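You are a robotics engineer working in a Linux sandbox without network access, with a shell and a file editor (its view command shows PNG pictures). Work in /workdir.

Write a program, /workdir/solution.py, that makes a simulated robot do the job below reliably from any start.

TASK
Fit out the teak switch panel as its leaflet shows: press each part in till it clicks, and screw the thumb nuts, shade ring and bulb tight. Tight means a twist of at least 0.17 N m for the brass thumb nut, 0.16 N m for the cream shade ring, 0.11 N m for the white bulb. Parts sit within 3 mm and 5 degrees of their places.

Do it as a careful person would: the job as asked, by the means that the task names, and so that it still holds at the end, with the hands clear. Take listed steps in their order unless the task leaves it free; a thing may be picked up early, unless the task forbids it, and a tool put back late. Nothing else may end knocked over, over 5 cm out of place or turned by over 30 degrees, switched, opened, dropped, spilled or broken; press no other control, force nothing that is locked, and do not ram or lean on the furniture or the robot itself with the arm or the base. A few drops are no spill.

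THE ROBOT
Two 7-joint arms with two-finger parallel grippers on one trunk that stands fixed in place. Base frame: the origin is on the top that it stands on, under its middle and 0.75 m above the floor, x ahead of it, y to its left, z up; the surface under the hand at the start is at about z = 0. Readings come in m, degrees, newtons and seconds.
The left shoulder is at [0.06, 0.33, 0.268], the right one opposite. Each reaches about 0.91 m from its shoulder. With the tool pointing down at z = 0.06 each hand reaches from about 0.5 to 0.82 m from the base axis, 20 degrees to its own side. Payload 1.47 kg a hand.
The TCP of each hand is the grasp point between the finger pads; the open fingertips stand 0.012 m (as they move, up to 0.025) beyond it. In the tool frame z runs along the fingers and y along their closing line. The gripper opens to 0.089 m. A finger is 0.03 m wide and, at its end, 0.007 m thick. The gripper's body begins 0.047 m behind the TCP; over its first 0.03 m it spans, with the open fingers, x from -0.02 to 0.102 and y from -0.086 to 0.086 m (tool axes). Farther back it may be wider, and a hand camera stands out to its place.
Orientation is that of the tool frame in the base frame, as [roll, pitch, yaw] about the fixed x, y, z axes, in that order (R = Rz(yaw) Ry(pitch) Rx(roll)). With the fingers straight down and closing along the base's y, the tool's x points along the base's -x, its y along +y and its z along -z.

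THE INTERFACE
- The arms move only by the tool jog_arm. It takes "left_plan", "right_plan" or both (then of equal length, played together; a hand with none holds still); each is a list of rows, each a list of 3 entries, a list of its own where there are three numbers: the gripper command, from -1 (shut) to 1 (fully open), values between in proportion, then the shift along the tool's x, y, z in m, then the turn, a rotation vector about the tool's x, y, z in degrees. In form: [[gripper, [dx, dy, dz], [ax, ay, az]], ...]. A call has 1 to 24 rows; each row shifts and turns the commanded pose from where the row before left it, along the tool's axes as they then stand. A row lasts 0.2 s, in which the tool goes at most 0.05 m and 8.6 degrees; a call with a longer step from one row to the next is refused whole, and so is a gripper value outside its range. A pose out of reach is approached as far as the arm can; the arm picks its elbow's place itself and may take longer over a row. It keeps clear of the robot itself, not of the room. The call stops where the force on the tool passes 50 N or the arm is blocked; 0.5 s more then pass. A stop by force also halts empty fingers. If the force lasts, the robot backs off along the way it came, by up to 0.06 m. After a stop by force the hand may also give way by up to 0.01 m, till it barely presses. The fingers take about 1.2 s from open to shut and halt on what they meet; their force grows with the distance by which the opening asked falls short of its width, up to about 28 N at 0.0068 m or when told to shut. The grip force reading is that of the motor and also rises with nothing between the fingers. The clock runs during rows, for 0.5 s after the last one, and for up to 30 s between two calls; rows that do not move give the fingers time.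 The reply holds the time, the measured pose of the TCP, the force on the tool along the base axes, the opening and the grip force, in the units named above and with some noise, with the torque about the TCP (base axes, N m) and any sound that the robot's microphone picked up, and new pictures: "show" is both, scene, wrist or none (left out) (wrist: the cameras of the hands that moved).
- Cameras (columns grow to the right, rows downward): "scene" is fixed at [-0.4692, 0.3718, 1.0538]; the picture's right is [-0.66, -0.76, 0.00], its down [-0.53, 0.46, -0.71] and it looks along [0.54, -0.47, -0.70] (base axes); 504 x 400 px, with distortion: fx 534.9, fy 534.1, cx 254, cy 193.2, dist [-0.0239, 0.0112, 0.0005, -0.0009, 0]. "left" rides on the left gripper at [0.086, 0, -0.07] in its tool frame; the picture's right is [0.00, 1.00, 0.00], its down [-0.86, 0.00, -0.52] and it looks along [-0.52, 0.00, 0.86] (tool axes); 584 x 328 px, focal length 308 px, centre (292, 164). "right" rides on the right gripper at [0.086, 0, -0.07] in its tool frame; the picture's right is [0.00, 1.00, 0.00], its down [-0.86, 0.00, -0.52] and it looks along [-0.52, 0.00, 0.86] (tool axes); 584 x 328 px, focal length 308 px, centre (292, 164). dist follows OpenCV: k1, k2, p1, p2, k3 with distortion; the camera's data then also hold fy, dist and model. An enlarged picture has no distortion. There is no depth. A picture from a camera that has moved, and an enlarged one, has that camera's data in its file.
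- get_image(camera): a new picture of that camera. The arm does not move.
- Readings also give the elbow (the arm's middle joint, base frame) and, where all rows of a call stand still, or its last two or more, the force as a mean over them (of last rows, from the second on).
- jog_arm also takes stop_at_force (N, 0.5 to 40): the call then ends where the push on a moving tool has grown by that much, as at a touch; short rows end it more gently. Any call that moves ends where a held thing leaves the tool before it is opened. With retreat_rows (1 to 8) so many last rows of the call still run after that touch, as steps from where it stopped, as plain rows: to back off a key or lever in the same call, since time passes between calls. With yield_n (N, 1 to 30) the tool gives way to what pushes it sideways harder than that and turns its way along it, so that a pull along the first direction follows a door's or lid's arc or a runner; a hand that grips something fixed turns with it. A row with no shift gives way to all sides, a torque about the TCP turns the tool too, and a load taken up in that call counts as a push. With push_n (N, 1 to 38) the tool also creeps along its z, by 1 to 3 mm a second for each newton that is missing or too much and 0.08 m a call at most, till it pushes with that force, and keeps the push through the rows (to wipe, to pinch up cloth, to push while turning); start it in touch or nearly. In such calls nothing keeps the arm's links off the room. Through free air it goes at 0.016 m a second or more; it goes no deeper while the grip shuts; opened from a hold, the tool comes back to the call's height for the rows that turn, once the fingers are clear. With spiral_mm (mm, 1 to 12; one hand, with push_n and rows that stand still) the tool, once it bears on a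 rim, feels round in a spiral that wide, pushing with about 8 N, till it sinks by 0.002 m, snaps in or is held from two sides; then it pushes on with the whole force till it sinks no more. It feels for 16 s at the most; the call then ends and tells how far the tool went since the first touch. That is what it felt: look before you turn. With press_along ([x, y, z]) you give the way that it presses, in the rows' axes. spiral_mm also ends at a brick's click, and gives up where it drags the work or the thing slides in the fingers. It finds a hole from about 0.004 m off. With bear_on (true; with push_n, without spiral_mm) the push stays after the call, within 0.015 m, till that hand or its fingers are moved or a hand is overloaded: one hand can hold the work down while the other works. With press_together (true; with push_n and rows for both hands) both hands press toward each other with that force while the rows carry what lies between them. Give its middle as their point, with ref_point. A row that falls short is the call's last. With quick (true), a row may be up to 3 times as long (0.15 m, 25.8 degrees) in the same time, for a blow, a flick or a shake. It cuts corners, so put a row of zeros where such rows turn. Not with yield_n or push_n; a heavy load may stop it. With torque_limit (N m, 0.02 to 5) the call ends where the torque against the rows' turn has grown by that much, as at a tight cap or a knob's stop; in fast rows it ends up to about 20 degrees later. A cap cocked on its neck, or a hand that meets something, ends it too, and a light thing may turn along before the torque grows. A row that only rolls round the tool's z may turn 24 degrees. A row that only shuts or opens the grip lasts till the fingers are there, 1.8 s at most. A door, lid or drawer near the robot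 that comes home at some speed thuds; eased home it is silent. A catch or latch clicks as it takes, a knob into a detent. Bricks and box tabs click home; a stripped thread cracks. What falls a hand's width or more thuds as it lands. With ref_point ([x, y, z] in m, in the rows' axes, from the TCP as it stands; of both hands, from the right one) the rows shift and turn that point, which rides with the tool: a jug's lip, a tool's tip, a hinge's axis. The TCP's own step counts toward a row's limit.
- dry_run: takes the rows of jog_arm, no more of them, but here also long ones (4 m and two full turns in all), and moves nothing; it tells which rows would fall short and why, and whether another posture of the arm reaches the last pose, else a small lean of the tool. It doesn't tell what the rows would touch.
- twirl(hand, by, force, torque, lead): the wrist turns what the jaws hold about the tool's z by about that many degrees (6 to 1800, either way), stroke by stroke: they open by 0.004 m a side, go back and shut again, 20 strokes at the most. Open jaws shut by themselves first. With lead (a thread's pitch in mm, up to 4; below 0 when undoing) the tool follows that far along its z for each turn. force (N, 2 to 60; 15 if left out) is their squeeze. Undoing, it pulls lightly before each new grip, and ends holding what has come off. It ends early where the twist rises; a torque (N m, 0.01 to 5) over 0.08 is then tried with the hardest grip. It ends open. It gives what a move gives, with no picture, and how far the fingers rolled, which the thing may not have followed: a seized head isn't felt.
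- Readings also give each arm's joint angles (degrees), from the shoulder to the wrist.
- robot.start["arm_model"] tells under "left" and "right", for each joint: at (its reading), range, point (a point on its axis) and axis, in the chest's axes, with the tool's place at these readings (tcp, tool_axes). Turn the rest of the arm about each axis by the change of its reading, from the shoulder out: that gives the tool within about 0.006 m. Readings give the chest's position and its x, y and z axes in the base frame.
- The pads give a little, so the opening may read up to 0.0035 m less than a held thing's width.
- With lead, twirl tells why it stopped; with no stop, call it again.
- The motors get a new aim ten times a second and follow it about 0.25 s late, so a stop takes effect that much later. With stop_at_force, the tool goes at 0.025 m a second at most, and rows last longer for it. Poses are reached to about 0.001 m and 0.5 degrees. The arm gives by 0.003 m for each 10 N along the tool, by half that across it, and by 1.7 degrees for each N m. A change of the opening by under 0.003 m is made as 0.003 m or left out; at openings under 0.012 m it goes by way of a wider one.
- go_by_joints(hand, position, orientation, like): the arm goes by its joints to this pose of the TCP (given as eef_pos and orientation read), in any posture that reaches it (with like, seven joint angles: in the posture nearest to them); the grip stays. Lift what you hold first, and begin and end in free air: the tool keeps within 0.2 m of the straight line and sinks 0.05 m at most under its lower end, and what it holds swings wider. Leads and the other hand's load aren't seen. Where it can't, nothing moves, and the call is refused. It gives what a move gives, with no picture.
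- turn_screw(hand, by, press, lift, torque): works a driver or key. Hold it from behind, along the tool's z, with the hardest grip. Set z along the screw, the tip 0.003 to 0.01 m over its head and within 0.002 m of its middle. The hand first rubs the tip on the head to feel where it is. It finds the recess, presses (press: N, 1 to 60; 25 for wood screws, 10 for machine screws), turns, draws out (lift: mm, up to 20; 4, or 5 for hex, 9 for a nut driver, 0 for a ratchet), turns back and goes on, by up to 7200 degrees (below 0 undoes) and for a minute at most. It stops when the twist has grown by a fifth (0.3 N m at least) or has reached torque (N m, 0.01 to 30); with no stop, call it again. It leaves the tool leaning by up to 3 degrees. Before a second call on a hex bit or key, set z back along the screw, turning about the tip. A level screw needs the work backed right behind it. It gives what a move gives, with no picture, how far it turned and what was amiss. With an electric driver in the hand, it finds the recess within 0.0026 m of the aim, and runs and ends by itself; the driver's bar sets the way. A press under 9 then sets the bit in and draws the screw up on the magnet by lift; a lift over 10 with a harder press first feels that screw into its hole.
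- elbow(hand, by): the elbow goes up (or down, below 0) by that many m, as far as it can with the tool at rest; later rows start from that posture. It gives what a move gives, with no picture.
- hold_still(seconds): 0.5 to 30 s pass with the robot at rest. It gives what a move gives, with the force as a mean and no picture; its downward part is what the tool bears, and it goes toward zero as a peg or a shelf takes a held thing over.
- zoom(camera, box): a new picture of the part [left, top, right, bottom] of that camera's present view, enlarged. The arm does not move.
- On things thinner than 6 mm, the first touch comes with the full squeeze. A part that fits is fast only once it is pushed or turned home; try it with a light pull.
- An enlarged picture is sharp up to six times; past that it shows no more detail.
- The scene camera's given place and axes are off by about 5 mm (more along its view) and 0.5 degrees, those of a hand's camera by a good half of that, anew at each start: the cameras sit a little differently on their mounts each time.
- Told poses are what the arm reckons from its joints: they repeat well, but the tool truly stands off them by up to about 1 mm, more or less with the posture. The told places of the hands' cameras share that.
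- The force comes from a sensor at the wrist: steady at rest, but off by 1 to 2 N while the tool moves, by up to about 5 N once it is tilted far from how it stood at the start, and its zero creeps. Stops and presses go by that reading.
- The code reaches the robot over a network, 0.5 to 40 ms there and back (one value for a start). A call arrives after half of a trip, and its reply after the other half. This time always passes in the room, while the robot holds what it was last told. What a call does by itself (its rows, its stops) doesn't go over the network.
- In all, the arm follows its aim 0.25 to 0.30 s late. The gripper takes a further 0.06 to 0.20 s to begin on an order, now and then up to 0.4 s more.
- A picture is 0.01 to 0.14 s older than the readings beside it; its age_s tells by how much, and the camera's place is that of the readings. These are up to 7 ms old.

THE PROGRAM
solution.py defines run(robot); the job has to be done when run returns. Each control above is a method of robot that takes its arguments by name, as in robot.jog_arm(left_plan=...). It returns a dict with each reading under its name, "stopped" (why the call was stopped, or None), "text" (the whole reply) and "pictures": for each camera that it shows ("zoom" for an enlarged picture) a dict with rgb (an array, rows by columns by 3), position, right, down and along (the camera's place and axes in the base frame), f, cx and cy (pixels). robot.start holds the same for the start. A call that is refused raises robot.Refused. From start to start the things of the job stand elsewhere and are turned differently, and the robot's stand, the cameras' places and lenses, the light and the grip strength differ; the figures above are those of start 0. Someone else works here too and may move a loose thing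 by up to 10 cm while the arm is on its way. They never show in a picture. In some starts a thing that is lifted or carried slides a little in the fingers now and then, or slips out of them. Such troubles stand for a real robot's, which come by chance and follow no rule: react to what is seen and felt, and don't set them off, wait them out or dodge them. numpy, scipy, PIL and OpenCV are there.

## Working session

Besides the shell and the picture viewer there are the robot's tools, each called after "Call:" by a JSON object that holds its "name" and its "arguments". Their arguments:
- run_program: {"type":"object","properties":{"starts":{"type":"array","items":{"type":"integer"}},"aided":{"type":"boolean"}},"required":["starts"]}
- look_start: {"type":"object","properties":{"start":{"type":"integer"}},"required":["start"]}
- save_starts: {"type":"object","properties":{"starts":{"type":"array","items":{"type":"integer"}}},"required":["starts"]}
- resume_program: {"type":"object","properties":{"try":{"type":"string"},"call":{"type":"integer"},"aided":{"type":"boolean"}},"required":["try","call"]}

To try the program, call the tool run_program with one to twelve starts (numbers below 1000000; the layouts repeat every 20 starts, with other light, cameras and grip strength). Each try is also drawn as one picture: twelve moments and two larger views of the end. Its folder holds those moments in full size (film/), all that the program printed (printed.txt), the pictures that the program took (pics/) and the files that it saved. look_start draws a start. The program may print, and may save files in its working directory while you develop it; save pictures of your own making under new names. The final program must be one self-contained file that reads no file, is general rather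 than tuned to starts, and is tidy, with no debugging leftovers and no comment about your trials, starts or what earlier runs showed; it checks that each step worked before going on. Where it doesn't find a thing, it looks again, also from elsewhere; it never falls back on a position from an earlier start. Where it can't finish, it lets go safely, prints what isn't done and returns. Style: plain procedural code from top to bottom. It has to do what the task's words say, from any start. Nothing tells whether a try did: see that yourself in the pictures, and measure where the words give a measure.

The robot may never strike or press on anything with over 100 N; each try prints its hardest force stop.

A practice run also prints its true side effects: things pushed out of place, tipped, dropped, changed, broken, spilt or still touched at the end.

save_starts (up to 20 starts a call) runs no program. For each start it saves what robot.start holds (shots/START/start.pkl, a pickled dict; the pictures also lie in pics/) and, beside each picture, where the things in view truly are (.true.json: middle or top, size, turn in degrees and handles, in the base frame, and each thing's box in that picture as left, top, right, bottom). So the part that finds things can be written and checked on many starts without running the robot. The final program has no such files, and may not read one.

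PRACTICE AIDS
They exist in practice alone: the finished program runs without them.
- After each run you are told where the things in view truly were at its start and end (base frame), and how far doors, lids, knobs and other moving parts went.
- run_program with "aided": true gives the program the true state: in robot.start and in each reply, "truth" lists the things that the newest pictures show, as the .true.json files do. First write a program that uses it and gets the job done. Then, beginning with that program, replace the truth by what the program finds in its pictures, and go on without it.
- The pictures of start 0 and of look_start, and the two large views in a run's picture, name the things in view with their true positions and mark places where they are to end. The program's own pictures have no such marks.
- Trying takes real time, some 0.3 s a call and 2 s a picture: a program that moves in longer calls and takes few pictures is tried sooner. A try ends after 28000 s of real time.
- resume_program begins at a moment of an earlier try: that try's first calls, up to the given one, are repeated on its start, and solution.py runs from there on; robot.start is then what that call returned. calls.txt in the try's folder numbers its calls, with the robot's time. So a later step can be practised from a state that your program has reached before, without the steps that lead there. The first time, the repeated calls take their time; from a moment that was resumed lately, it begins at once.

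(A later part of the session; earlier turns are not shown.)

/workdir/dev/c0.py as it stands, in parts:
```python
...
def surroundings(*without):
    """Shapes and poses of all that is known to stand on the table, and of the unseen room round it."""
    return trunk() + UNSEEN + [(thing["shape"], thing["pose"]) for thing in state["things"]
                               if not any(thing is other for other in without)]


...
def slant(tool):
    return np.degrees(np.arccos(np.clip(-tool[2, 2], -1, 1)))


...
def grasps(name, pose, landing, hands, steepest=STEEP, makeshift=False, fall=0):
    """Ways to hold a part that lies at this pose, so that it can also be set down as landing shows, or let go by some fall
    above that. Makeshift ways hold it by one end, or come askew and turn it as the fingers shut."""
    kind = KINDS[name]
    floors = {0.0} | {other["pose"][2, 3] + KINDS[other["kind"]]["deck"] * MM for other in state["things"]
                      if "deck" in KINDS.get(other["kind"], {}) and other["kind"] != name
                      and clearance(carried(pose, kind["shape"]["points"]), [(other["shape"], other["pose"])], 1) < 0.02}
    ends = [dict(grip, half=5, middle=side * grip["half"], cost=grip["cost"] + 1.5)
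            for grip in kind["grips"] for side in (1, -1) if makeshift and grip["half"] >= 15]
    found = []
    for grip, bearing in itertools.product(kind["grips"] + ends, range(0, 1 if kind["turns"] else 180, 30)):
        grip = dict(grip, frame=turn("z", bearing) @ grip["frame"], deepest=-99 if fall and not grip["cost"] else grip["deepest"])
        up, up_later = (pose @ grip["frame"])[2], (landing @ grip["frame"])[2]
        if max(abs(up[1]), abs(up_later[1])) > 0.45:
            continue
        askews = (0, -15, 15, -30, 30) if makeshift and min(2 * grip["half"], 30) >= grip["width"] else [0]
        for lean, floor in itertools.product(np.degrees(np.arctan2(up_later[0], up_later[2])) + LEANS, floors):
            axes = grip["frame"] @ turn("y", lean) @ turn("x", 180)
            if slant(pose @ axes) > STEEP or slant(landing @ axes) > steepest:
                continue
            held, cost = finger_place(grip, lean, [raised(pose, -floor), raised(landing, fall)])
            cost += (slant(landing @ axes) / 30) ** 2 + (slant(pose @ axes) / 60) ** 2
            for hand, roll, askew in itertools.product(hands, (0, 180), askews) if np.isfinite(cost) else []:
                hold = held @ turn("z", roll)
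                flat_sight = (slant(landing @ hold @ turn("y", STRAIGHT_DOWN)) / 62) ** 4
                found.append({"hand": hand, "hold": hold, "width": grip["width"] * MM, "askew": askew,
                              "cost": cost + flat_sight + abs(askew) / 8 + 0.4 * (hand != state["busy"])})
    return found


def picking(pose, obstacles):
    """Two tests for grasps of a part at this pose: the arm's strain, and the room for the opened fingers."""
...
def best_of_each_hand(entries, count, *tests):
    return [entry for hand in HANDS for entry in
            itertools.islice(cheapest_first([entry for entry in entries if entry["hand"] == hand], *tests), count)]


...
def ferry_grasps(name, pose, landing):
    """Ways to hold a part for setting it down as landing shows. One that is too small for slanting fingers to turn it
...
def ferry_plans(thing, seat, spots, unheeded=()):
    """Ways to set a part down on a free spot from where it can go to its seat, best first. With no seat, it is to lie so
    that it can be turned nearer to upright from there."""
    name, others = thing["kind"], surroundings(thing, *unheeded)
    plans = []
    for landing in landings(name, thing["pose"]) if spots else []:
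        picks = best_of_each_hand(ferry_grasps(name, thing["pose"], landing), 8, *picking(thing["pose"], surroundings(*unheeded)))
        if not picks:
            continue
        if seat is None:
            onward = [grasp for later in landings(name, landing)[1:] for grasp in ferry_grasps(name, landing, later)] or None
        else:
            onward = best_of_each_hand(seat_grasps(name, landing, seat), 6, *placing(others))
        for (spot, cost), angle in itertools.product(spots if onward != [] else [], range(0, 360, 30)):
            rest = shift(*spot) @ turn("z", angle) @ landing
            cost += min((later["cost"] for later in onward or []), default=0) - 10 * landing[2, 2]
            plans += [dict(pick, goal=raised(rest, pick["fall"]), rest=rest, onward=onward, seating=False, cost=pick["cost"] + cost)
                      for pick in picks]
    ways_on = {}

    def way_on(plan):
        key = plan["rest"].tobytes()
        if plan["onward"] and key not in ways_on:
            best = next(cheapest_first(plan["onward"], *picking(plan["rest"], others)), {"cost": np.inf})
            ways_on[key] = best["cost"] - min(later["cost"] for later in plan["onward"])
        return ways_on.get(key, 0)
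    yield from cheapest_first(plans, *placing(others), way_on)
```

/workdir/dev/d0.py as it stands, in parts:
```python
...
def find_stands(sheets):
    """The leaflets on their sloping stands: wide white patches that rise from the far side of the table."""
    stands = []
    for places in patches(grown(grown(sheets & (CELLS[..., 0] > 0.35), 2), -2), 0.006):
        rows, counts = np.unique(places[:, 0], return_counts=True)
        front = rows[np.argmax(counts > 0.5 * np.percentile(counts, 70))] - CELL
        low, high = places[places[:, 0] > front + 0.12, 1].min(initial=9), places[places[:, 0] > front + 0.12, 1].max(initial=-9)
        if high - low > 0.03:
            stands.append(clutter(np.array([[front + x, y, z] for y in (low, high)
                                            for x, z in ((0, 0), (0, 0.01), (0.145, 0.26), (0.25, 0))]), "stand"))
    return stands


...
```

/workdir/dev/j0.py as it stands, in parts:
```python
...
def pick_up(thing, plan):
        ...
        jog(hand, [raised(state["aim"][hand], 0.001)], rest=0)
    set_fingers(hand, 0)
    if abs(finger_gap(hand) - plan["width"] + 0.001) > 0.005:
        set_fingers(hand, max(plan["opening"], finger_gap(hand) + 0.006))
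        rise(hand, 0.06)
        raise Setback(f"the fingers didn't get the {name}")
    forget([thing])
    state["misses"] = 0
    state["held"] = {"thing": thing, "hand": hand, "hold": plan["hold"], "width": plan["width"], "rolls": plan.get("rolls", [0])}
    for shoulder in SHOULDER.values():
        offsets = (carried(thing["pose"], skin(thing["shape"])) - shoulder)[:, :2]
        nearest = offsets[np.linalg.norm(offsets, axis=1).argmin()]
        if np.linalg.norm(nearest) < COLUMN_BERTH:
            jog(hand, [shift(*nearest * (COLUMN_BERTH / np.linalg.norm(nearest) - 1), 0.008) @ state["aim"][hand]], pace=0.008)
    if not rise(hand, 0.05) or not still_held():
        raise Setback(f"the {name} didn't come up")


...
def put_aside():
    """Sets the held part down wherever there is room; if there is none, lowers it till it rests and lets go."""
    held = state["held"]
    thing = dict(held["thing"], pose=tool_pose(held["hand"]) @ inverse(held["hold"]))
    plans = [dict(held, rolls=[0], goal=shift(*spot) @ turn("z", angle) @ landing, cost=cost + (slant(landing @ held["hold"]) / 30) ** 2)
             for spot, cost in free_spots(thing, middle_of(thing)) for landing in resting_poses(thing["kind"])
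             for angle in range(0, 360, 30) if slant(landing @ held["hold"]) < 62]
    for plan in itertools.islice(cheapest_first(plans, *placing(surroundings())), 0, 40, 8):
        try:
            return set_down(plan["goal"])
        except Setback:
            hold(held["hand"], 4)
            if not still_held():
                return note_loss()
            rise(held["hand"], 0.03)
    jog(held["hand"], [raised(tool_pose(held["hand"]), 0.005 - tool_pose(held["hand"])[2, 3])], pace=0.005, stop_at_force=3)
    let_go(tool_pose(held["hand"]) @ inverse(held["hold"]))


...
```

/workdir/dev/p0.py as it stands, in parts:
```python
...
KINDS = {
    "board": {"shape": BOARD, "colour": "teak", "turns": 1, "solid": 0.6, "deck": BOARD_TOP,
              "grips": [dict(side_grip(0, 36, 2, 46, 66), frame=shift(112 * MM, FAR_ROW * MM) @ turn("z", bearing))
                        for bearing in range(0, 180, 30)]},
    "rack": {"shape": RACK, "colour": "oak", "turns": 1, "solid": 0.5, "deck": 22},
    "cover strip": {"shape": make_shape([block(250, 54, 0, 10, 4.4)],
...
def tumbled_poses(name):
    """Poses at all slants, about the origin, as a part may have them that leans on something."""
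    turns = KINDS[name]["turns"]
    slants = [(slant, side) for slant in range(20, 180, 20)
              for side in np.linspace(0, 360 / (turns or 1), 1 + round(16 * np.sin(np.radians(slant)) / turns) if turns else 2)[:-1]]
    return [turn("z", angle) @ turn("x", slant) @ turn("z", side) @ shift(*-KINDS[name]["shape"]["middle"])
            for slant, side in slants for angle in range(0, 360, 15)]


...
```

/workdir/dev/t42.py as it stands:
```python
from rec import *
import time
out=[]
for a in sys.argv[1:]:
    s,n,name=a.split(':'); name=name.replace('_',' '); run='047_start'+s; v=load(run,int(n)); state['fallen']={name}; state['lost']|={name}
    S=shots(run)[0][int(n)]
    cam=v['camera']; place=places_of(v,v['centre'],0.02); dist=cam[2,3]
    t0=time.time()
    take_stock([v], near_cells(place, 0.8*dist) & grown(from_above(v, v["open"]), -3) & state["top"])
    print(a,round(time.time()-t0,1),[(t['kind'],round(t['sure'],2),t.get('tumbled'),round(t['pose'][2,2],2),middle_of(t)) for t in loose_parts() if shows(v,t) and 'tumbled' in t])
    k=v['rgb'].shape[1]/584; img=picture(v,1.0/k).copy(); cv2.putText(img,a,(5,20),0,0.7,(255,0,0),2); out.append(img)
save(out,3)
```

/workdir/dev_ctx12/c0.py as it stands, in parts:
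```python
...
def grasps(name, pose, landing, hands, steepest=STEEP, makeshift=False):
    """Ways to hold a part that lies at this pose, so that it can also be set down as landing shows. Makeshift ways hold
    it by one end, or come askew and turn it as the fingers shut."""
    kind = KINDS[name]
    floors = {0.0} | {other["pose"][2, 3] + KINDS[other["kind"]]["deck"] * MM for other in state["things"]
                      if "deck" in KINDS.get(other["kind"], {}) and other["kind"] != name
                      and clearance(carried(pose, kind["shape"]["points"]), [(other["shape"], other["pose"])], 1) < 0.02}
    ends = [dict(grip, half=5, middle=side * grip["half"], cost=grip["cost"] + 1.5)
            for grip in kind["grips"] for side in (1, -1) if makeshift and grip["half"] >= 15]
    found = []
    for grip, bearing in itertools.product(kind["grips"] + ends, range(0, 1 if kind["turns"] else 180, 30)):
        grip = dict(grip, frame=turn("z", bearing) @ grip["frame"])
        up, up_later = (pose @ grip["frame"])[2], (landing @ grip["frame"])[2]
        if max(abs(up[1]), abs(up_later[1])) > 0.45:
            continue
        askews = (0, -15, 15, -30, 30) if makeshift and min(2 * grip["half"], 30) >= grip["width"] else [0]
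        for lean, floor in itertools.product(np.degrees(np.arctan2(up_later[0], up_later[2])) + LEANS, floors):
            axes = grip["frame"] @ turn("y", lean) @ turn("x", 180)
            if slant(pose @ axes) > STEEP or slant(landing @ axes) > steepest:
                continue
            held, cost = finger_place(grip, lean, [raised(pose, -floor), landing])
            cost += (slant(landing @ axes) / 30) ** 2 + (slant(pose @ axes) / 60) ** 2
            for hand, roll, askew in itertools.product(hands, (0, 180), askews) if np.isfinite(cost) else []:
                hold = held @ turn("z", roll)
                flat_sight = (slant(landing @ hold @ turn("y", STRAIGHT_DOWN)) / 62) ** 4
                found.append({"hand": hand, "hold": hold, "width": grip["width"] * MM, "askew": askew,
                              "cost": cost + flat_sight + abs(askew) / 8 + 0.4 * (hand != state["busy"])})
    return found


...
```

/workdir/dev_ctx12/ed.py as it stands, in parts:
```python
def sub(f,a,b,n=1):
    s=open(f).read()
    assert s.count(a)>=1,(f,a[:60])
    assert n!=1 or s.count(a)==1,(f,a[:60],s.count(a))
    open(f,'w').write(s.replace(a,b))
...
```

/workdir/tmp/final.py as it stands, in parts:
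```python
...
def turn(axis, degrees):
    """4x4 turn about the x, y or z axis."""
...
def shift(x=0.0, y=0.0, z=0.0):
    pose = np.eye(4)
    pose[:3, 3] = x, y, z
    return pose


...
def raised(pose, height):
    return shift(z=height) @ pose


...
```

```bash
cd /workdir/dev; python3 - <<'E'
from ed import *
s=open('p0.py').read()
i=s.index('    turns = KINDS[name]["turns"]\n    slants'); j=s.index('\n\nPARTS = ')
s=s[:i]+'''    turns, centred, poses = KINDS[name]["turns"], shift(*-KINDS[name]["shape"]["middle"]), []
    for tilt in range(20, 180, 20):
        count = round(16 * np.sin(np.radians(tilt)) / turns) if turns else 1
        poses += [turn("z", angle) @ turn("x", tilt) @ turn("z", side) @ centred
                  for side in np.linspace(0, 360 / (turns or 1), count, endpoint=False) for angle in range(0, 360, 15)]
    return poses
'''+s[j:]
open('p0.py','w').write(s)
sub('c0.py','''        grip = dict(grip, frame=turn("z", bearing) @ grip["frame"], deepest=-99 if fall and not grip["cost"] else grip["deepest"])
''','''        grip = dict(grip, frame=turn("z", bearing) @ grip["frame"])
        if fall and not grip["cost"]:
            grip["deepest"] = -np.inf
''')
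sub('c0.py','''        picks = best_of_each_hand(ferry_grasps(name, thing["pose"], landing), 8, *picking(thing["pose"], surroundings(*unheeded)))
''','''        choices = ferry_grasps(name, thing["pose"], landing)
        picks = best_of_each_hand(choices, 8, *picking(thing["pose"], surroundings(*unheeded)))
''')
sub('c0.py','''            plans += [dict(pick, goal=raised(rest, pick["fall"]), rest=rest, onward=onward, seating=False, cost=pick["cost"] + cost)
                      for pick in picks]''','''            plans += [dict(pick, goal=raised(rest, pick["fall"]), rest=rest, onward=onward, seating=False,
                           cost=pick["cost"] + cost) for pick in picks]''')
sub('d0.py','''        low, high = places[places[:, 0] > front + 0.12, 1].min(initial=9), places[places[:, 0] > front + 0.12, 1].max(initial=-9)
''','''        upper = places[places[:, 0] > front + 0.12, 1]
        low, high = upper.min(initial=9), upper.max(initial=-9)
''')
sub('j0.py','''"width": plan["width"], "rolls": plan.get("rolls", [0])}''','''"width": plan["width"],
                     "rolls": plan.get("rolls", [0])}''')
sub('j0.py','''@ landing, cost=cost + (slant(landing @ held["hold"]) / 30) ** 2)
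''','''@ landing,
                  cost=cost + (slant(landing @ held["hold"]) / 30) ** 2)
''')
E
export OMP_NUM_THREADS=1; python3 final.py; awk 'length>128' ../solution.py | wc -l; python3 t42.py 0:118:fuse_carrier 6:49:white_module 5:60:thumb_nut | cut -c1-150; timeout 100 python3 t45.py 3 "[('thumb nut',1),('white module',1),('charger',0),('night light',1),('bulb',1)]"; cp -r /workdir/dev /workdir/dev_ctx13; cp ../solution.py /workdir/final_a.py
```

```text
0
0:118:fuse_carrier 1.4 [('fuse carrier', 0.5, True, 0.2, array([ 0.302, -0.311,  0.04 ]))]
6:49:white_module 1.6 [('white module', 0.73, True, -0.7, array([0.321, 0.187, 0.02 ])), ('bell module', 0.82, False, 1.0, array([0.287, 0.221, 0.022]
5:60:thumb_nut 0.1 [('thumb nut', 0.67, False, 1.0, array([ 0.255, -0.414,  0.065]))]
thumb nut 1 [ 0.393 -0.104] [('l', 41, 50, 1.0, 0.012), 'SEAT'] 1
white module 1 [0.231 0.034] [('l', 35, 55, 1.0, 0), 'SEAT'] 1
charger 0 [ 0.213 -0.095] [('l', 0, 0, 0.0, 0), 'SEAT'] 4
night light 1 [0.207 0.079] ['SEAT'] 0
bulb 1 [ 0.426 -0.224] [('l', 25, 25, 0.2, 0), ('l', 34, 45, 1.0, 0), 'SEAT'] 18
```

```bash
cd /workdir; cmp solution.py final_a.py && echo same; wc -l solution.py; python3 -c "import ast;ast.parse(open('solution.py').read());print('ok')"; grep -n "DEV\|log.txt\|truth" solution.py | head
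```

```text
same
2485 solution.py
ok
```

Call:
{"name": "run_program", "arguments": {"starts": [181,198,194,177,180,182,183,185,186,187,189,190], "aided": false}}

```text
start 181: the program ran to its end; ended at 2411 s after 1675 calls; force stops 0; side effects: none; picture: runs/052_start181/film.png
truly, at the start (base frame, m): teak board middle [0.263, -0.018, 0.034], turned -92.0 degrees; cream cover strip middle [0.411, -0.073, 0.005], turned -81.0 degrees; red indicator module middle [0.177, 0.194, 0.022], turned -161.0 degrees; white switch module middle [0.452, 0.373, 0.022], turned -123.0 degrees; white switch module middle [0.094, -0.012, 0.022], turned 26.0 degrees; brown switch module middle [0.314, 0.236, 0.022], turned 90.0 degrees; white switch module middle [0.293, 0.288, 0.022], turned -94.0 degrees; brown switch module middle [0.427, 0.265, 0.022], turned 94.0 degrees; black bell push module middle [0.179, 0.265, 0.022], turned 110.0 degrees; brass thumb nut middle [0.387, 0.33, 0.009], turned -172.0 degrees; brass thumb nut middle [0.448, 0.19, 0.009], turned 56.0 degrees; porcelain fuse carrier middle [0.267, 0.389, 0.022], turned 140.0 degrees; porcelain fuse carrier middle [0.185, 0.444, 0.022], turned -68.0 degrees; white socket module middle [0.256, -0.399, 0.015], turned 162.0 degrees; brown socket module middle [0.126, -0.103, 0.015], turned 20.0 degrees; black charger middle [0.514, -0.314, 0.011], turned 165.0 degrees
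truly, at the end (base frame, m): teak board middle [0.262, -0.018, 0.034], turned -92.0 degrees; cream cover strip middle [0.218, 0.013, 0.051], turned -92.0 degrees; red indicator module middle [0.221, 0.1, 0.037], turned -92.0 degrees; white switch module middle [0.219, 0.042, 0.037], turned 88.0 degrees; white switch module middle [0.218, -0.016, 0.038], turned 88.0 degrees; brown switch module middle [0.217, -0.045, 0.037], turned 89.0 degrees; white switch module middle [0.22, 0.071, 0.037], turned -92.0 degrees; brown switch module middle [0.218, 0.013, 0.037], turned 89.0 degrees; black bell push module middle [0.216, -0.074, 0.037], turned -92.0 degrees; brass thumb nut middle [0.215, -0.1, 0.065], turned 118.0 degrees; brass thumb nut middle [0.221, 0.126, 0.065], turned -133.0 degrees; porcelain fuse carrier middle [0.305, 0.116, 0.038], turned 88.0 degrees; porcelain fuse carrier middle [0.303, 0.076, 0.038], turned -91.0 degrees; white socket module middle [0.301, 0.019, 0.031], turned -91.0 degrees; brown socket module middle [0.3, -0.045, 0.031], turned 89.0 degrees; black charger middle [0.301, 0.018, 0.06], turned -91.0 degrees
brown module: the fingers didn't get the brown module
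white module: the arm was stopped on its way
white module: the arm was stopped on its way
thumb nut: the thumb nut didn't come up
fuse carrier: the fuse carrier didn't come up
All parts are fitted.

start 198: the program ran to its end; ended at 2286 s after 1578 calls; force stops 0; side effects: none; picture: runs/052_start198/film.png
truly, at the start (base frame, m): teak board middle [0.296, -0.252, 0.034], turned -94.0 degrees; cream cover strip middle [0.444, -0.301, 0.005], turned 88.0 degrees; white switch module middle [0.411, 0.062, 0.022], turned -141.0 degrees; white switch module middle [0.011, 0.121, 0.022], turned 50.0 degrees; brown switch module middle [0.105, 0.005, 0.022], turned 134.0 degrees; white switch module middle [0.257, 0.188, 0.022], turned -68.0 degrees; black bell push module middle [0.239, 0.029, 0.022], turned -126.0 degrees; brass thumb nut middle [0.38, -0.006, 0.009], turned -148.0 degrees; brass thumb nut middle [0.248, 0.268, 0.009], turned -82.0 degrees; porcelain fuse carrier middle [0.336, 0.05, 0.022], turned 74.0 degrees; porcelain fuse carrier middle [0.443, 0.176, 0.022], turned 177.0 degrees; white socket module middle [0.322, -0.628, 0.015], turned 104.0 degrees; brown socket module middle [0.072, -0.535, 0.015], turned -157.0 degrees; black charger middle [0.154, -0.679, 0.011], turned -135.0 degrees; green night light middle [0.477, -0.376, 0.02], turned -22.0 degrees; grey regulator module middle [0.455, -0.655, 0.021], turned 105.0 degrees
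truly, at the end (base frame, m): teak board middle [0.296, -0.252, 0.034], turned -94.0 degrees; cream cover strip middle [0.254, -0.22, 0.051], turned -94.0 degrees; red indicator module middle [0.259, -0.132, 0.037], turned -94.0 degrees; white switch module middle [0.257, -0.161, 0.037], turned -93.0 degrees; white switch module middle [0.252, -0.248, 0.037], turned 87.0 degrees; brown switch module middle [0.25, -0.277, 0.037], turned 86.0 degrees; white switch module middle [0.256, -0.19, 0.037], turned -94.0 degrees; brown switch module middle [0.254, -0.219, 0.037], turned -93.0 degrees; black bell push module middle [0.248, -0.306, 0.037], turned -94.0 degrees; brass thumb nut middle [0.26, -0.106, 0.065], turned -145.0 degrees; brass thumb nut middle [0.246, -0.332, 0.065], turned -48.0 degrees; porcelain fuse carrier middle [0.343, -0.12, 0.038], turned 87.0 degrees; porcelain fuse carrier middle [0.34, -0.159, 0.038], turned -94.0 degrees; white socket module middle [0.337, -0.216, 0.031], turned -93.0 degrees; brown socket module middle [0.333, -0.28, 0.031], turned -94.0 degrees; black charger middle [0.337, -0.216, 0.06], turned -93.0 degrees
cover strip: the cover strip didn't come up
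thumb nut: the fingers met something at the thumb nut
shade ring: the arm was stopped on its way
night light: there is no way for the arm
night light: the part isn't seen between the fingers
night light: the part has slid too far for its seat
night light: no fingertip gets to the night light
night light: no fingertip gets to the night light
night light: no fingertip gets to the night light
night light: no fingertip gets to the night light
night light: no fingertip gets to the night light
night light: no fingertip gets to the night light
Not done: night light

start 194: the program ran to its end; ended at 1956 s after 1291 calls; force stops 0; side effects: none; picture: runs/052_start194/film.png
truly, at the start (base frame, m): teak board middle [0.278, -0.15, 0.034], turned -89.0 degrees; cream cover strip middle [0.423, -0.206, 0.005], turned -99.0 degrees; red indicator module middle [0.346, 0.058, 0.022], turned -119.0 degrees; white switch module middle [0.252, 0.31, 0.022], turned 41.0 degrees; white switch module middle [0.425, 0.101, 0.022], turned -94.0 degrees; brown switch module middle [0.086, 0.034, 0.022], turned -73.0 degrees; white switch module middle [0.152, 0.238, 0.022], turned 17.0 degrees; brown switch module middle [0.568, 0.15, 0.022], turned 110.0 degrees; black bell push module middle [0.153, 0.062, 0.022], turned 101.0 degrees; brass thumb nut middle [0.107, -0.075, 0.009], turned -76.0 degrees; brass thumb nut middle [0.272, 0.051, 0.009], turned -49.0 degrees; porcelain fuse carrier middle [0.378, 0.262, 0.022], turned -63.0 degrees; porcelain fuse carrier middle [0.241, 0.154, 0.022], turned -148.0 degrees; white socket module middle [0.138, -0.208, 0.015], turned -33.0 degrees; brown socket module middle [0.239, -0.514, 0.015], turned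 -165.0 degrees; black charger middle [0.422, -0.033, 0.011], turned 74.0 degrees
truly, at the end (base frame, m): teak board middle [0.276, -0.149, 0.034], turned -90.0 degrees; cream cover strip middle [0.232, -0.119, 0.051], turned -90.0 degrees; red indicator module middle [0.232, -0.032, 0.037], turned -90.0 degrees; white switch module middle [0.232, -0.09, 0.037], turned -90.0 degrees; white switch module middle [0.232, -0.061, 0.037], turned -90.0 degrees; brown switch module middle [0.232, -0.177, 0.037], turned -90.0 degrees; white switch module middle [0.231, -0.148, 0.038], turned 90.0 degrees; brown switch module middle [0.232, -0.119, 0.038], turned -90.0 degrees; black bell push module middle [0.232, -0.206, 0.037], turned 91.0 degrees; brass thumb nut middle [0.231, -0.006, 0.065], turned -75.0 degrees; brass thumb nut middle [0.231, -0.232, 0.065], turned 17.0 degrees; porcelain fuse carrier middle [0.314, -0.054, 0.038], turned -90.0 degrees; porcelain fuse carrier middle [0.314, -0.014, 0.039], turned -90.0 degrees; white socket module middle [0.314, -0.111, 0.031], turned -90.0 degrees; brown socket module middle [0.314, -0.175, 0.031], turned -90.0 degrees; black charger middle [0.314, -0.111, 0.06], turned -90.0 degrees
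All parts are fitted.

start 177: the program ran to its end; ended at 1869 s after 1204 calls; force stops 0; side effects: none; picture: runs/052_start177/film.png
truly, at the start (base frame, m): teak board middle [0.296, -0.381, 0.034], turned -89.0 degrees; cream cover strip middle [0.445, -0.352, 0.005], turned -89.0 degrees; red indicator module middle [0.109, 0.05, 0.022], turned 16.0 degrees; white switch module middle [0.483, -0.063, 0.022], turned 47.0 degrees; white switch module middle [0.278, 0.074, 0.022], turned -45.0 degrees; brown switch module middle [0.18, -0.209, 0.022], turned 7.0 degrees; white switch module middle [0.175, 0.061, 0.022], turned 154.0 degrees; brown switch module middle [0.231, 0.145, 0.022], turned 140.0 degrees; black bell push module middle [0.155, -0.143, 0.022], turned -125.0 degrees; brass thumb nut middle [0.257, -0.149, 0.009], turned -66.0 degrees; brass thumb nut middle [0.447, 0.097, 0.009], turned 16.0 degrees; porcelain fuse carrier middle [0.354, -0.149, 0.022], turned -29.0 degrees; porcelain fuse carrier middle [0.35, -0.064, 0.022], turned -43.0 degrees; white socket module middle [0.235, -0.668, 0.015], turned 29.0 degrees; brown socket module middle [0.12, -0.541, 0.015], turned 3.0 degrees; black charger middle [0.45, -0.541, 0.011], turned -106.0 degrees
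truly, at the end (base frame, m): teak board middle [0.296, -0.38, 0.034], turned -89.0 degrees; cream cover strip middle [0.251, -0.351, 0.051], turned -89.0 degrees; red indicator module middle [0.249, -0.264, 0.037], turned -89.0 degrees; white switch module middle [0.25, -0.293, 0.037], turned 92.0 degrees; white switch module middle [0.252, -0.38, 0.037], turned -89.0 degrees; brown switch module middle [0.251, -0.351, 0.037], turned 91.0 degrees; white switch module middle [0.251, -0.322, 0.037], turned 91.0 degrees; brown switch module middle [0.253, -0.409, 0.038], turned 91.0 degrees; black bell push module middle [0.253, -0.438, 0.038], turned 91.0 degrees; brass thumb nut middle [0.248, -0.238, 0.065], turned -29.0 degrees; brass thumb nut middle [0.253, -0.464, 0.065], turned -68.0 degrees; porcelain fuse carrier middle [0.332, -0.244, 0.038], turned -89.0 degrees; porcelain fuse carrier middle [0.333, -0.284, 0.038], turned -89.0 degrees; white socket module middle [0.334, -0.341, 0.031], turned 91.0 degrees; brown socket module middle [0.335, -0.405, 0.031], turned -89.0 degrees; black charger middle [0.334, -0.341, 0.06], turned -89.0 degrees
All parts are fitted.

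start 180: the program ran to its end; ended at 1840 s after 1195 calls; force stops 0; side effects: none; picture: runs/052_start180/film.png
truly, at the start (base frame, m): teak board middle [0.275, -0.35, 0.034], turned -90.0 degrees; cream cover strip middle [0.428, -0.274, 0.005], turned -98.0 degrees; red indicator module middle [0.264, 0.019, 0.022], turned 26.0 degrees; white switch module middle [0.382, -0.08, 0.022], turned 74.0 degrees; white switch module middle [0.119, -0.204, 0.022], turned 97.0 degrees; brown switch module middle [0.34, -0.154, 0.022], turned -92.0 degrees; white switch module middle [0.153, -0.106, 0.022], turned 3.0 degrees; brown switch module middle [0.271, -0.145, 0.022], turned -11.0 degrees; black bell push module middle [0.356, 0.083, 0.022], turned 132.0 degrees; brass thumb nut middle [0.178, 0.121, 0.009], turned -68.0 degrees; brass thumb nut middle [0.172, -0.035, 0.009], turned 59.0 degrees; porcelain fuse carrier middle [0.541, -0.037, 0.022], turned -150.0 degrees; porcelain fuse carrier middle [0.44, 0.096, 0.022], turned -32.0 degrees; white socket module middle [0.049, -0.712, 0.015], turned 125.0 degrees; brown socket module middle [0.227, -0.652, 0.015], turned 60.0 degrees; black charger middle [0.316, -0.573, 0.011], turned 119.0 degrees
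truly, at the end (base frame, m): teak board middle [0.275, -0.35, 0.034], turned -90.0 degrees; cream cover strip middle [0.231, -0.321, 0.051], turned -90.0 degrees; red indicator module middle [0.231, -0.233, 0.037], turned -90.0 degrees; white switch module middle [0.231, -0.262, 0.037], turned 90.0 degrees; white switch module middle [0.23, -0.349, 0.037], turned -90.0 degrees; brown switch module middle [0.23, -0.32, 0.037], turned -91.0 degrees; white switch module middle [0.231, -0.291, 0.037], turned 90.0 degrees; brown switch module middle [0.231, -0.378, 0.038], turned -90.0 degrees; black bell push module middle [0.23, -0.407, 0.037], turned -90.0 degrees; brass thumb nut middle [0.23, -0.433, 0.065], turned 121.0 degrees; brass thumb nut middle [0.23, -0.207, 0.065], turned 67.0 degrees; porcelain fuse carrier middle [0.314, -0.215, 0.038], turned 90.0 degrees; porcelain fuse carrier middle [0.314, -0.255, 0.038], turned -90.0 degrees; white socket module middle [0.313, -0.312, 0.031], turned -90.0 degrees; brown socket module middle [0.313, -0.376, 0.031], turned 90.0 degrees; black charger middle [0.313, -0.312, 0.06], turned -90.0 degrees
white module: the fingers didn't get the white module
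All parts are fitted.

start 182: the program ran to its end; ended at 1849 s after 1194 calls; force stops 0; side effects: none; picture: runs/052_start182/film.png
truly, at the start (base frame, m): teak board middle [0.275, -0.25, 0.034], turned -90.0 degrees; cream cover strip middle [0.415, -0.129, 0.005], turned -83.0 degrees; red indicator module middle [0.33, 0.23, 0.022], turned -88.0 degrees; white switch module middle [0.289, 0.018, 0.022], turned -6.0 degrees; white switch module middle [0.326, 0.145, 0.022], turned -46.0 degrees; brown switch module middle [0.142, 0.119, 0.022], turned 45.0 degrees; white switch module middle [0.176, 0.052, 0.022], turned 175.0 degrees; brown switch module middle [0.13, -0.202, 0.022], turned -91.0 degrees; black bell push module middle [0.031, 0.149, 0.022], turned 29.0 degrees; brass thumb nut middle [0.237, 0.056, 0.009], turned 38.0 degrees; brass thumb nut middle [0.41, 0.045, 0.009], turned 171.0 degrees; porcelain fuse carrier middle [0.499, 0.107, 0.022], turned 90.0 degrees; porcelain fuse carrier middle [0.148, -0.058, 0.022], turned -5.0 degrees; brown socket module middle [0.32, -0.657, 0.015], turned 118.0 degrees; green night light middle [0.416, -0.336, 0.031], turned 65.0 degrees; grey regulator module middle [0.047, -0.432, 0.021], turned -57.0 degrees
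truly, at the end (base frame, m): teak board middle [0.275, -0.249, 0.034], turned -90.0 degrees; cream cover strip middle [0.23, -0.22, 0.051], turned -90.0 degrees; red indicator module middle [0.231, -0.132, 0.037], turned -90.0 degrees; white switch module middle [0.23, -0.161, 0.037], turned -90.0 degrees; white switch module middle [0.23, -0.248, 0.037], turned -90.0 degrees; brown switch module middle [0.23, -0.219, 0.037], turned -90.0 degrees; white switch module middle [0.23, -0.19, 0.038], turned 90.0 degrees; brown switch module middle [0.23, -0.277, 0.038], turned 90.0 degrees; black bell push module middle [0.23, -0.306, 0.037], turned -89.0 degrees; brass thumb nut middle [0.23, -0.332, 0.065], turned 49.0 degrees; brass thumb nut middle [0.23, -0.106, 0.065], turned 150.0 degrees; porcelain fuse carrier middle [0.314, -0.154, 0.038], turned 90.0 degrees; porcelain fuse carrier middle [0.314, -0.114, 0.038], turned -90.0 degrees; white socket module middle [0.313, -0.211, 0.031], turned 90.0 degrees; brown socket module middle [0.313, -0.275, 0.031], turned -90.0 degrees; black charger middle [0.313, -0.211, 0.06], turned -90.0 degrees
knob: the fingers met something at the knob
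All parts are fitted.

start 183: the program ran to its end; ended at 1833 s after 1237 calls; force stops 0; side effects: none; picture: runs/052_start183/film.png
truly, at the start (base frame, m): teak board middle [0.277, -0.449, 0.034], turned -92.0 degrees; cream cover strip middle [0.42, -0.401, 0.005], turned -92.0 degrees; red indicator module middle [0.167, -0.163, 0.022], turned 153.0 degrees; white switch module middle [0.439, -0.057, 0.022], turned 154.0 degrees; white switch module middle [0.248, -0.127, 0.022], turned -33.0 degrees; brown switch module middle [0.543, -0.199, 0.022], turned -14.0 degrees; brass thumb nut middle [0.112, -0.476, 0.009], turned 154.0 degrees; brass thumb nut middle [0.272, -0.22, 0.009], turned -10.0 degrees; porcelain fuse carrier middle [0.346, -0.058, 0.022], turned -66.0 degrees; porcelain fuse carrier middle [0.363, -0.226, 0.022], turned -39.0 degrees; white socket module middle [0.27, -0.698, 0.015], turned 80.0 degrees; brown socket module middle [0.351, -0.767, 0.015], turned -173.0 degrees; black charger middle [0.412, -0.566, 0.011], turned 79.0 degrees; green night light middle [0.146, -0.562, 0.031], turned 23.0 degrees; grey regulator module middle [0.112, -0.817, 0.021], turned -124.0 degrees; black regulator knob middle [0.101, -0.634, 0.01], turned 111.0 degrees
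truly, at the end (base frame, m): teak board middle [0.276, -0.449, 0.034], turned -92.0 degrees; cream cover strip middle [0.232, -0.418, 0.051], turned -92.0 degrees; red indicator module middle [0.235, -0.33, 0.037], turned -92.0 degrees; white switch module middle [0.234, -0.388, 0.037], turned -92.0 degrees; white switch module middle [0.235, -0.359, 0.037], turned -92.0 degrees; brown switch module middle [0.231, -0.475, 0.038], turned -92.0 degrees; white switch module middle [0.232, -0.446, 0.037], turned 88.0 degrees; brown switch module middle [0.233, -0.417, 0.037], turned 88.0 degrees; black bell push module middle [0.23, -0.504, 0.037], turned 88.0 degrees; brass thumb nut middle [0.229, -0.53, 0.065], turned 133.0 degrees; brass thumb nut middle [0.236, -0.304, 0.065], turned 44.0 degrees; porcelain fuse carrier middle [0.319, -0.315, 0.038], turned -92.0 degrees; porcelain fuse carrier middle [0.318, -0.355, 0.038], turned -92.0 degrees; white socket module middle [0.315, -0.412, 0.031], turned 88.0 degrees; brown socket module middle [0.313, -0.476, 0.031], turned 88.0 degrees; black charger middle [0.315, -0.412, 0.06], turned -92.0 degrees
bell module: the fingers didn't get the bell module
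All parts are fitted.

start 185: the program ran to its end; ended at 1915 s after 1285 calls; force stops 0; side effects: none; picture: runs/052_start185/film.png
truly, at the start (base frame, m): teak board middle [0.275, -0.35, 0.034], turned -90.0 degrees; cream cover strip middle [0.42, -0.318, 0.005], turned -90.0 degrees; red indicator module middle [0.142, -0.228, 0.022], turned 105.0 degrees; white switch module middle [0.179, 0.104, 0.022], turned 50.0 degrees; white switch module middle [0.073, -0.179, 0.022], turned 101.0 degrees; brown switch module middle [0.124, -0.025, 0.022], turned -113.0 degrees; white switch module middle [0.27, 0.028, 0.022], turned 115.0 degrees; brown switch module middle [0.344, -0.147, 0.022], turned 100.0 degrees; black bell push module middle [0.461, 0.021, 0.022], turned 176.0 degrees; brass thumb nut middle [0.039, -0.131, 0.009], turned -167.0 degrees; brass thumb nut middle [0.483, -0.059, 0.009], turned 152.0 degrees; porcelain fuse carrier middle [0.361, -0.015, 0.022], turned 72.0 degrees; porcelain fuse carrier middle [0.261, -0.066, 0.022], turned 52.0 degrees; white socket module middle [0.104, -0.566, 0.015], turned 22.0 degrees; brown socket module middle [0.141, -0.46, 0.015], turned 150.0 degrees; black charger middle [0.28, -0.682, 0.011], turned 70.0 degrees
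truly, at the end (base frame, m): teak board middle [0.275, -0.349, 0.034], turned -90.0 degrees; cream cover strip middle [0.23, -0.32, 0.051], turned -90.0 degrees; red indicator module middle [0.23, -0.232, 0.037], turned 90.0 degrees; white switch module middle [0.23, -0.29, 0.037], turned -90.0 degrees; white switch module middle [0.23, -0.348, 0.037], turned 90.0 degrees; brown switch module middle [0.23, -0.377, 0.037], turned -90.0 degrees; white switch module middle [0.23, -0.261, 0.037], turned 90.0 degrees; brown switch module middle [0.23, -0.319, 0.037], turned 90.0 degrees; black bell push module middle [0.23, -0.406, 0.037], turned -90.0 degrees; brass thumb nut middle [0.23, -0.432, 0.065], turned 63.0 degrees; brass thumb nut middle [0.23, -0.206, 0.065], turned -173.0 degrees; porcelain fuse carrier middle [0.313, -0.214, 0.038], turned 90.0 degrees; porcelain fuse carrier middle [0.313, -0.254, 0.038], turned -90.0 degrees; white socket module middle [0.313, -0.311, 0.031], turned -90.0 degrees; brown socket module middle [0.313, -0.375, 0.031], turned 90.0 degrees; black charger middle [0.313, -0.311, 0.06], turned -90.0 degrees
thumb nut: the arm was stopped on its way
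All parts are fitted.

start 186: the program ran to its end; ended at 1844 s after 1213 calls; force stops 0; side effects: none; picture: runs/052_start186/film.png
truly, at the start (base frame, m): teak board middle [0.257, -0.239, 0.034], turned -87.0 degrees; cream cover strip middle [0.397, -0.239, 0.005], turned -94.0 degrees; red indicator module middle [0.256, 0.079, 0.022], turned 20.0 degrees; white switch module middle [0.314, 0.053, 0.022], turned 16.0 degrees; white switch module middle [0.417, 0.11, 0.022], turned -164.0 degrees; brown switch module middle [0.073, -0.111, 0.022], turned -17.0 degrees; white switch module middle [0.342, 0.128, 0.022], turned 101.0 degrees; brown switch module middle [0.102, 0.207, 0.022], turned 37.0 degrees; black bell push module middle [0.289, 0.219, 0.022], turned 56.0 degrees; brass thumb nut middle [0.406, 0.047, 0.009], turned 21.0 degrees; brass thumb nut middle [0.307, -0.033, 0.009], turned -107.0 degrees; porcelain fuse carrier middle [0.042, 0.097, 0.022], turned -99.0 degrees; porcelain fuse carrier middle [0.18, 0.012, 0.022], turned -114.0 degrees; white socket module middle [0.502, -0.631, 0.015], turned -157.0 degrees; brown socket module middle [0.082, -0.231, 0.015], turned -123.0 degrees; black charger middle [0.312, -0.53, 0.011], turned 157.0 degrees
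truly, at the end (base frame, m): teak board middle [0.268, -0.239, 0.034], turned -84.0 degrees; cream cover strip middle [0.221, -0.214, 0.051], turned -84.0 degrees; red indicator module middle [0.212, -0.127, 0.037], turned -84.0 degrees; white switch module middle [0.215, -0.156, 0.037], turned -84.0 degrees; white switch module middle [0.218, -0.185, 0.037], turned 96.0 degrees; brown switch module middle [0.221, -0.214, 0.037], turned 96.0 degrees; white switch module middle [0.223, -0.243, 0.037], turned 96.0 degrees; brown switch module middle [0.226, -0.272, 0.037], turned 96.0 degrees; black bell push module middle [0.229, -0.3, 0.037], turned 96.0 degrees; brass thumb nut middle [0.209, -0.101, 0.065], turned 32.0 degrees; brass thumb nut middle [0.231, -0.326, 0.065], turned -97.0 degrees; porcelain fuse carrier middle [0.297, -0.141, 0.038], turned 96.0 degrees; porcelain fuse carrier middle [0.293, -0.101, 0.038], turned -84.0 degrees; white socket module middle [0.302, -0.198, 0.031], turned -84.0 degrees; brown socket module middle [0.308, -0.262, 0.031], turned 96.0 degrees; black charger middle [0.302, -0.198, 0.06], turned -84.0 degrees
shade ring: the arm was stopped over a part
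All parts are fitted.

start 187: the program ran to its end; ended at 1758 s after 1121 calls; force stops 0; side effects: none; picture: runs/052_start187/film.png
truly, at the start (base frame, m): teak board middle [0.281, -0.246, 0.034], turned -91.0 degrees; cream cover strip middle [0.439, -0.241, 0.005], turned -88.0 degrees; red indicator module middle [0.248, 0.205, 0.022], turned 151.0 degrees; white switch module middle [0.341, 0.167, 0.022], turned 38.0 degrees; white switch module middle [0.291, 0.021, 0.022], turned -4.0 degrees; black bell push module middle [0.289, 0.098, 0.022], turned 162.0 degrees; brass thumb nut middle [0.19, 0.004, 0.009], turned -45.0 degrees; brass thumb nut middle [0.371, 0.017, 0.009], turned 66.0 degrees; porcelain fuse carrier middle [0.522, 0.056, 0.022], turned -21.0 degrees; porcelain fuse carrier middle [0.547, 0.14, 0.022], turned 137.0 degrees; white socket module middle [0.345, -0.526, 0.015], turned 63.0 degrees; brown socket module middle [0.359, -0.667, 0.015], turned 119.0 degrees; black charger middle [0.423, -0.415, 0.011], turned 119.0 degrees; green night light middle [0.466, -0.504, 0.031], turned 47.0 degrees; grey regulator module middle [0.242, -0.459, 0.021], turned 81.0 degrees; cream shade ring middle [0.467, -0.621, 0.008], turned -176.0 degrees
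truly, at the end (base frame, m): teak board middle [0.28, -0.246, 0.034], turned -91.0 degrees; cream cover strip middle [0.236, -0.216, 0.051], turned -91.0 degrees; red indicator module middle [0.237, -0.128, 0.037], turned 89.0 degrees; white switch module middle [0.236, -0.244, 0.037], turned -91.0 degrees; white switch module middle [0.237, -0.157, 0.037], turned -91.0 degrees; brown switch module middle [0.235, -0.273, 0.038], turned 90.0 degrees; white switch module middle [0.236, -0.186, 0.038], turned 89.0 degrees; brown switch module middle [0.236, -0.215, 0.038], turned -91.0 degrees; black bell push module middle [0.235, -0.302, 0.037], turned 89.0 degrees; brass thumb nut middle [0.237, -0.102, 0.065], turned -29.0 degrees; brass thumb nut middle [0.234, -0.328, 0.065], turned 104.0 degrees; porcelain fuse carrier middle [0.32, -0.111, 0.038], turned 89.0 degrees; porcelain fuse carrier middle [0.32, -0.151, 0.038], turned -91.0 degrees; white socket module middle [0.319, -0.208, 0.031], turned 89.0 degrees; brown socket module middle [0.318, -0.272, 0.031], turned 89.0 degrees; black charger middle [0.319, -0.208, 0.06], turned -91.0 degrees
All parts are fitted.

start 189: the program ran to its end; ended at 1678 s after 1107 calls; force stops 0; side effects: none; picture: runs/052_start189/film.png
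truly, at the start (base frame, m): teak board middle [0.291, -0.545, 0.034], turned -87.0 degrees; cream cover strip middle [0.432, -0.483, 0.005], turned -89.0 degrees; red indicator module middle [0.012, -0.249, 0.022], turned 170.0 degrees; white switch module middle [0.515, -0.242, 0.022], turned -3.0 degrees; brown switch module middle [0.17, -0.366, 0.022], turned -180.0 degrees; white switch module middle [0.451, -0.18, 0.022], turned 158.0 degrees; brown switch module middle [0.249, -0.3, 0.022], turned 18.0 degrees; black bell push module middle [0.362, -0.154, 0.022], turned 10.0 degrees; brass thumb nut middle [0.343, -0.24, 0.009], turned 8.0 degrees; brass thumb nut middle [0.227, -0.21, 0.009], turned -179.0 degrees; porcelain fuse carrier middle [0.025, -0.143, 0.022], turned -88.0 degrees; porcelain fuse carrier middle [0.317, -0.31, 0.022], turned -139.0 degrees; white socket module middle [0.115, -0.566, 0.015], turned 99.0 degrees; brown socket module middle [0.101, -0.807, 0.015], turned -89.0 degrees; black charger middle [0.323, -0.788, 0.011], turned -13.0 degrees; green night light middle [0.122, -0.675, 0.031], turned 27.0 degrees
truly, at the end (base frame, m): teak board middle [0.297, -0.55, 0.034], turned -84.0 degrees; cream cover strip middle [0.25, -0.525, 0.051], turned -84.0 degrees; red indicator module middle [0.241, -0.438, 0.037], turned 95.0 degrees; white switch module middle [0.253, -0.554, 0.037], turned -84.0 degrees; white switch module middle [0.244, -0.467, 0.038], turned 96.0 degrees; brown switch module middle [0.256, -0.583, 0.037], turned 96.0 degrees; white switch module middle [0.247, -0.496, 0.038], turned 95.0 degrees; brown switch module middle [0.25, -0.525, 0.037], turned -84.0 degrees; black bell push module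 middle [0.258, -0.612, 0.037], turned -85.0 degrees; brass thumb nut middle [0.261, -0.638, 0.065], turned -68.0 degrees; brass thumb nut middle [0.239, -0.413, 0.065], turned 141.0 degrees; porcelain fuse carrier middle [0.326, -0.452, 0.038], turned 96.0 degrees; porcelain fuse carrier middle [0.322, -0.412, 0.038], turned -84.0 degrees; white socket module middle [0.332, -0.509, 0.031], turned 96.0 degrees; brown socket module middle [0.338, -0.573, 0.031], turned -84.0 degrees; black charger middle [0.332, -0.509, 0.06], turned -84.0 degrees
All parts are fitted.

start 190: the program ran to its end; ended at 1968 s after 1255 calls; force stops 0; side effects: none; picture: runs/052_start190/film.png
truly, at the start (base frame, m): teak board middle [0.292, -0.258, 0.034], turned -88.0 degrees; cream cover strip middle [0.425, -0.22, 0.005], turned -90.0 degrees; red indicator module middle [0.363, -0.032, 0.022], turned 115.0 degrees; white switch module middle [0.057, -0.201, 0.022], turned -26.0 degrees; white switch module middle [0.115, -0.011, 0.022], turned -34.0 degrees; brown switch module middle [0.239, 0.117, 0.022], turned -51.0 degrees; white switch module middle [0.192, 0.188, 0.022], turned -50.0 degrees; brown switch module middle [0.111, -0.11, 0.022], turned -36.0 degrees; black bell push module middle [0.381, 0.025, 0.022], turned 63.0 degrees; brass thumb nut middle [0.33, 0.087, 0.009], turned 126.0 degrees; brass thumb nut middle [0.463, 0.2, 0.009], turned -151.0 degrees; porcelain fuse carrier middle [0.066, 0.162, 0.022], turned 102.0 degrees; porcelain fuse carrier middle [0.293, -0.036, 0.022], turned -75.0 degrees; brown socket module middle [0.19, -0.664, 0.015], turned -24.0 degrees; black charger middle [0.433, -0.35, 0.02],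 turned -32.0 degrees; green night light middle [0.308, -0.473, 0.031], turned -175.0 degrees
truly, at the end (base frame, m): teak board middle [0.292, -0.256, 0.034], turned -89.0 degrees; cream cover strip middle [0.247, -0.228, 0.051], turned -89.0 degrees; red indicator module middle [0.244, -0.141, 0.037], turned 92.0 degrees; white switch module middle [0.246, -0.199, 0.037], turned -88.0 degrees; white switch module middle [0.245, -0.17, 0.037], turned -89.0 degrees; brown switch module middle [0.246, -0.228, 0.037], turned 92.0 degrees; white switch module middle [0.247, -0.257, 0.037], turned -89.0 degrees; brown switch module middle [0.248, -0.286, 0.037], turned -89.0 degrees; black bell push module middle [0.248, -0.315, 0.038], turned 91.0 degrees; brass thumb nut middle [0.243, -0.115, 0.065], turned 16.0 degrees; brass thumb nut middle [0.249, -0.341, 0.065], turned -162.0 degrees; porcelain fuse carrier middle [0.328, -0.161, 0.038], turned -89.0 degrees; porcelain fuse carrier middle [0.327, -0.121, 0.038], turned -88.0 degrees; white socket module middle [0.329, -0.218, 0.031], turned -89.0 degrees; brown socket module middle [0.33, -0.281, 0.031], turned 91.0 degrees; black charger middle [0.329, -0.217, 0.06], turned -89.0 degrees
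All parts are fitted.
```

```bash
cd /workdir; ls runs/052_start198; cat runs/052_start198/printed.txt; ls runs/052_start198/pics | wc -l; tail -5 runs/052_start198/calls.txt
```

```text
calls.txt
film
film.png
pics
printed.txt
solution.py
cover strip: the cover strip didn't come up
thumb nut: the fingers met something at the thumb nut
shade ring: the arm was stopped on its way
night light: there is no way for the arm
night light: the part isn't seen between the fingers
night light: the part has slid too far for its seat
night light: no fingertip gets to the night light
night light: no fingertip gets to the night light
night light: no fingertip gets to the night light
night light: no fingertip gets to the night light
night light: no fingertip gets to the night light
night light: no fingertip gets to the night light
Not done: night light
278
1566 2279.9 s go_by_joints
1567 2282.1 s go_by_joints
1568 2282.1 s dry_run
1569 2283.1 s jog_arm
1570 2285.6 s go_by_joints
```

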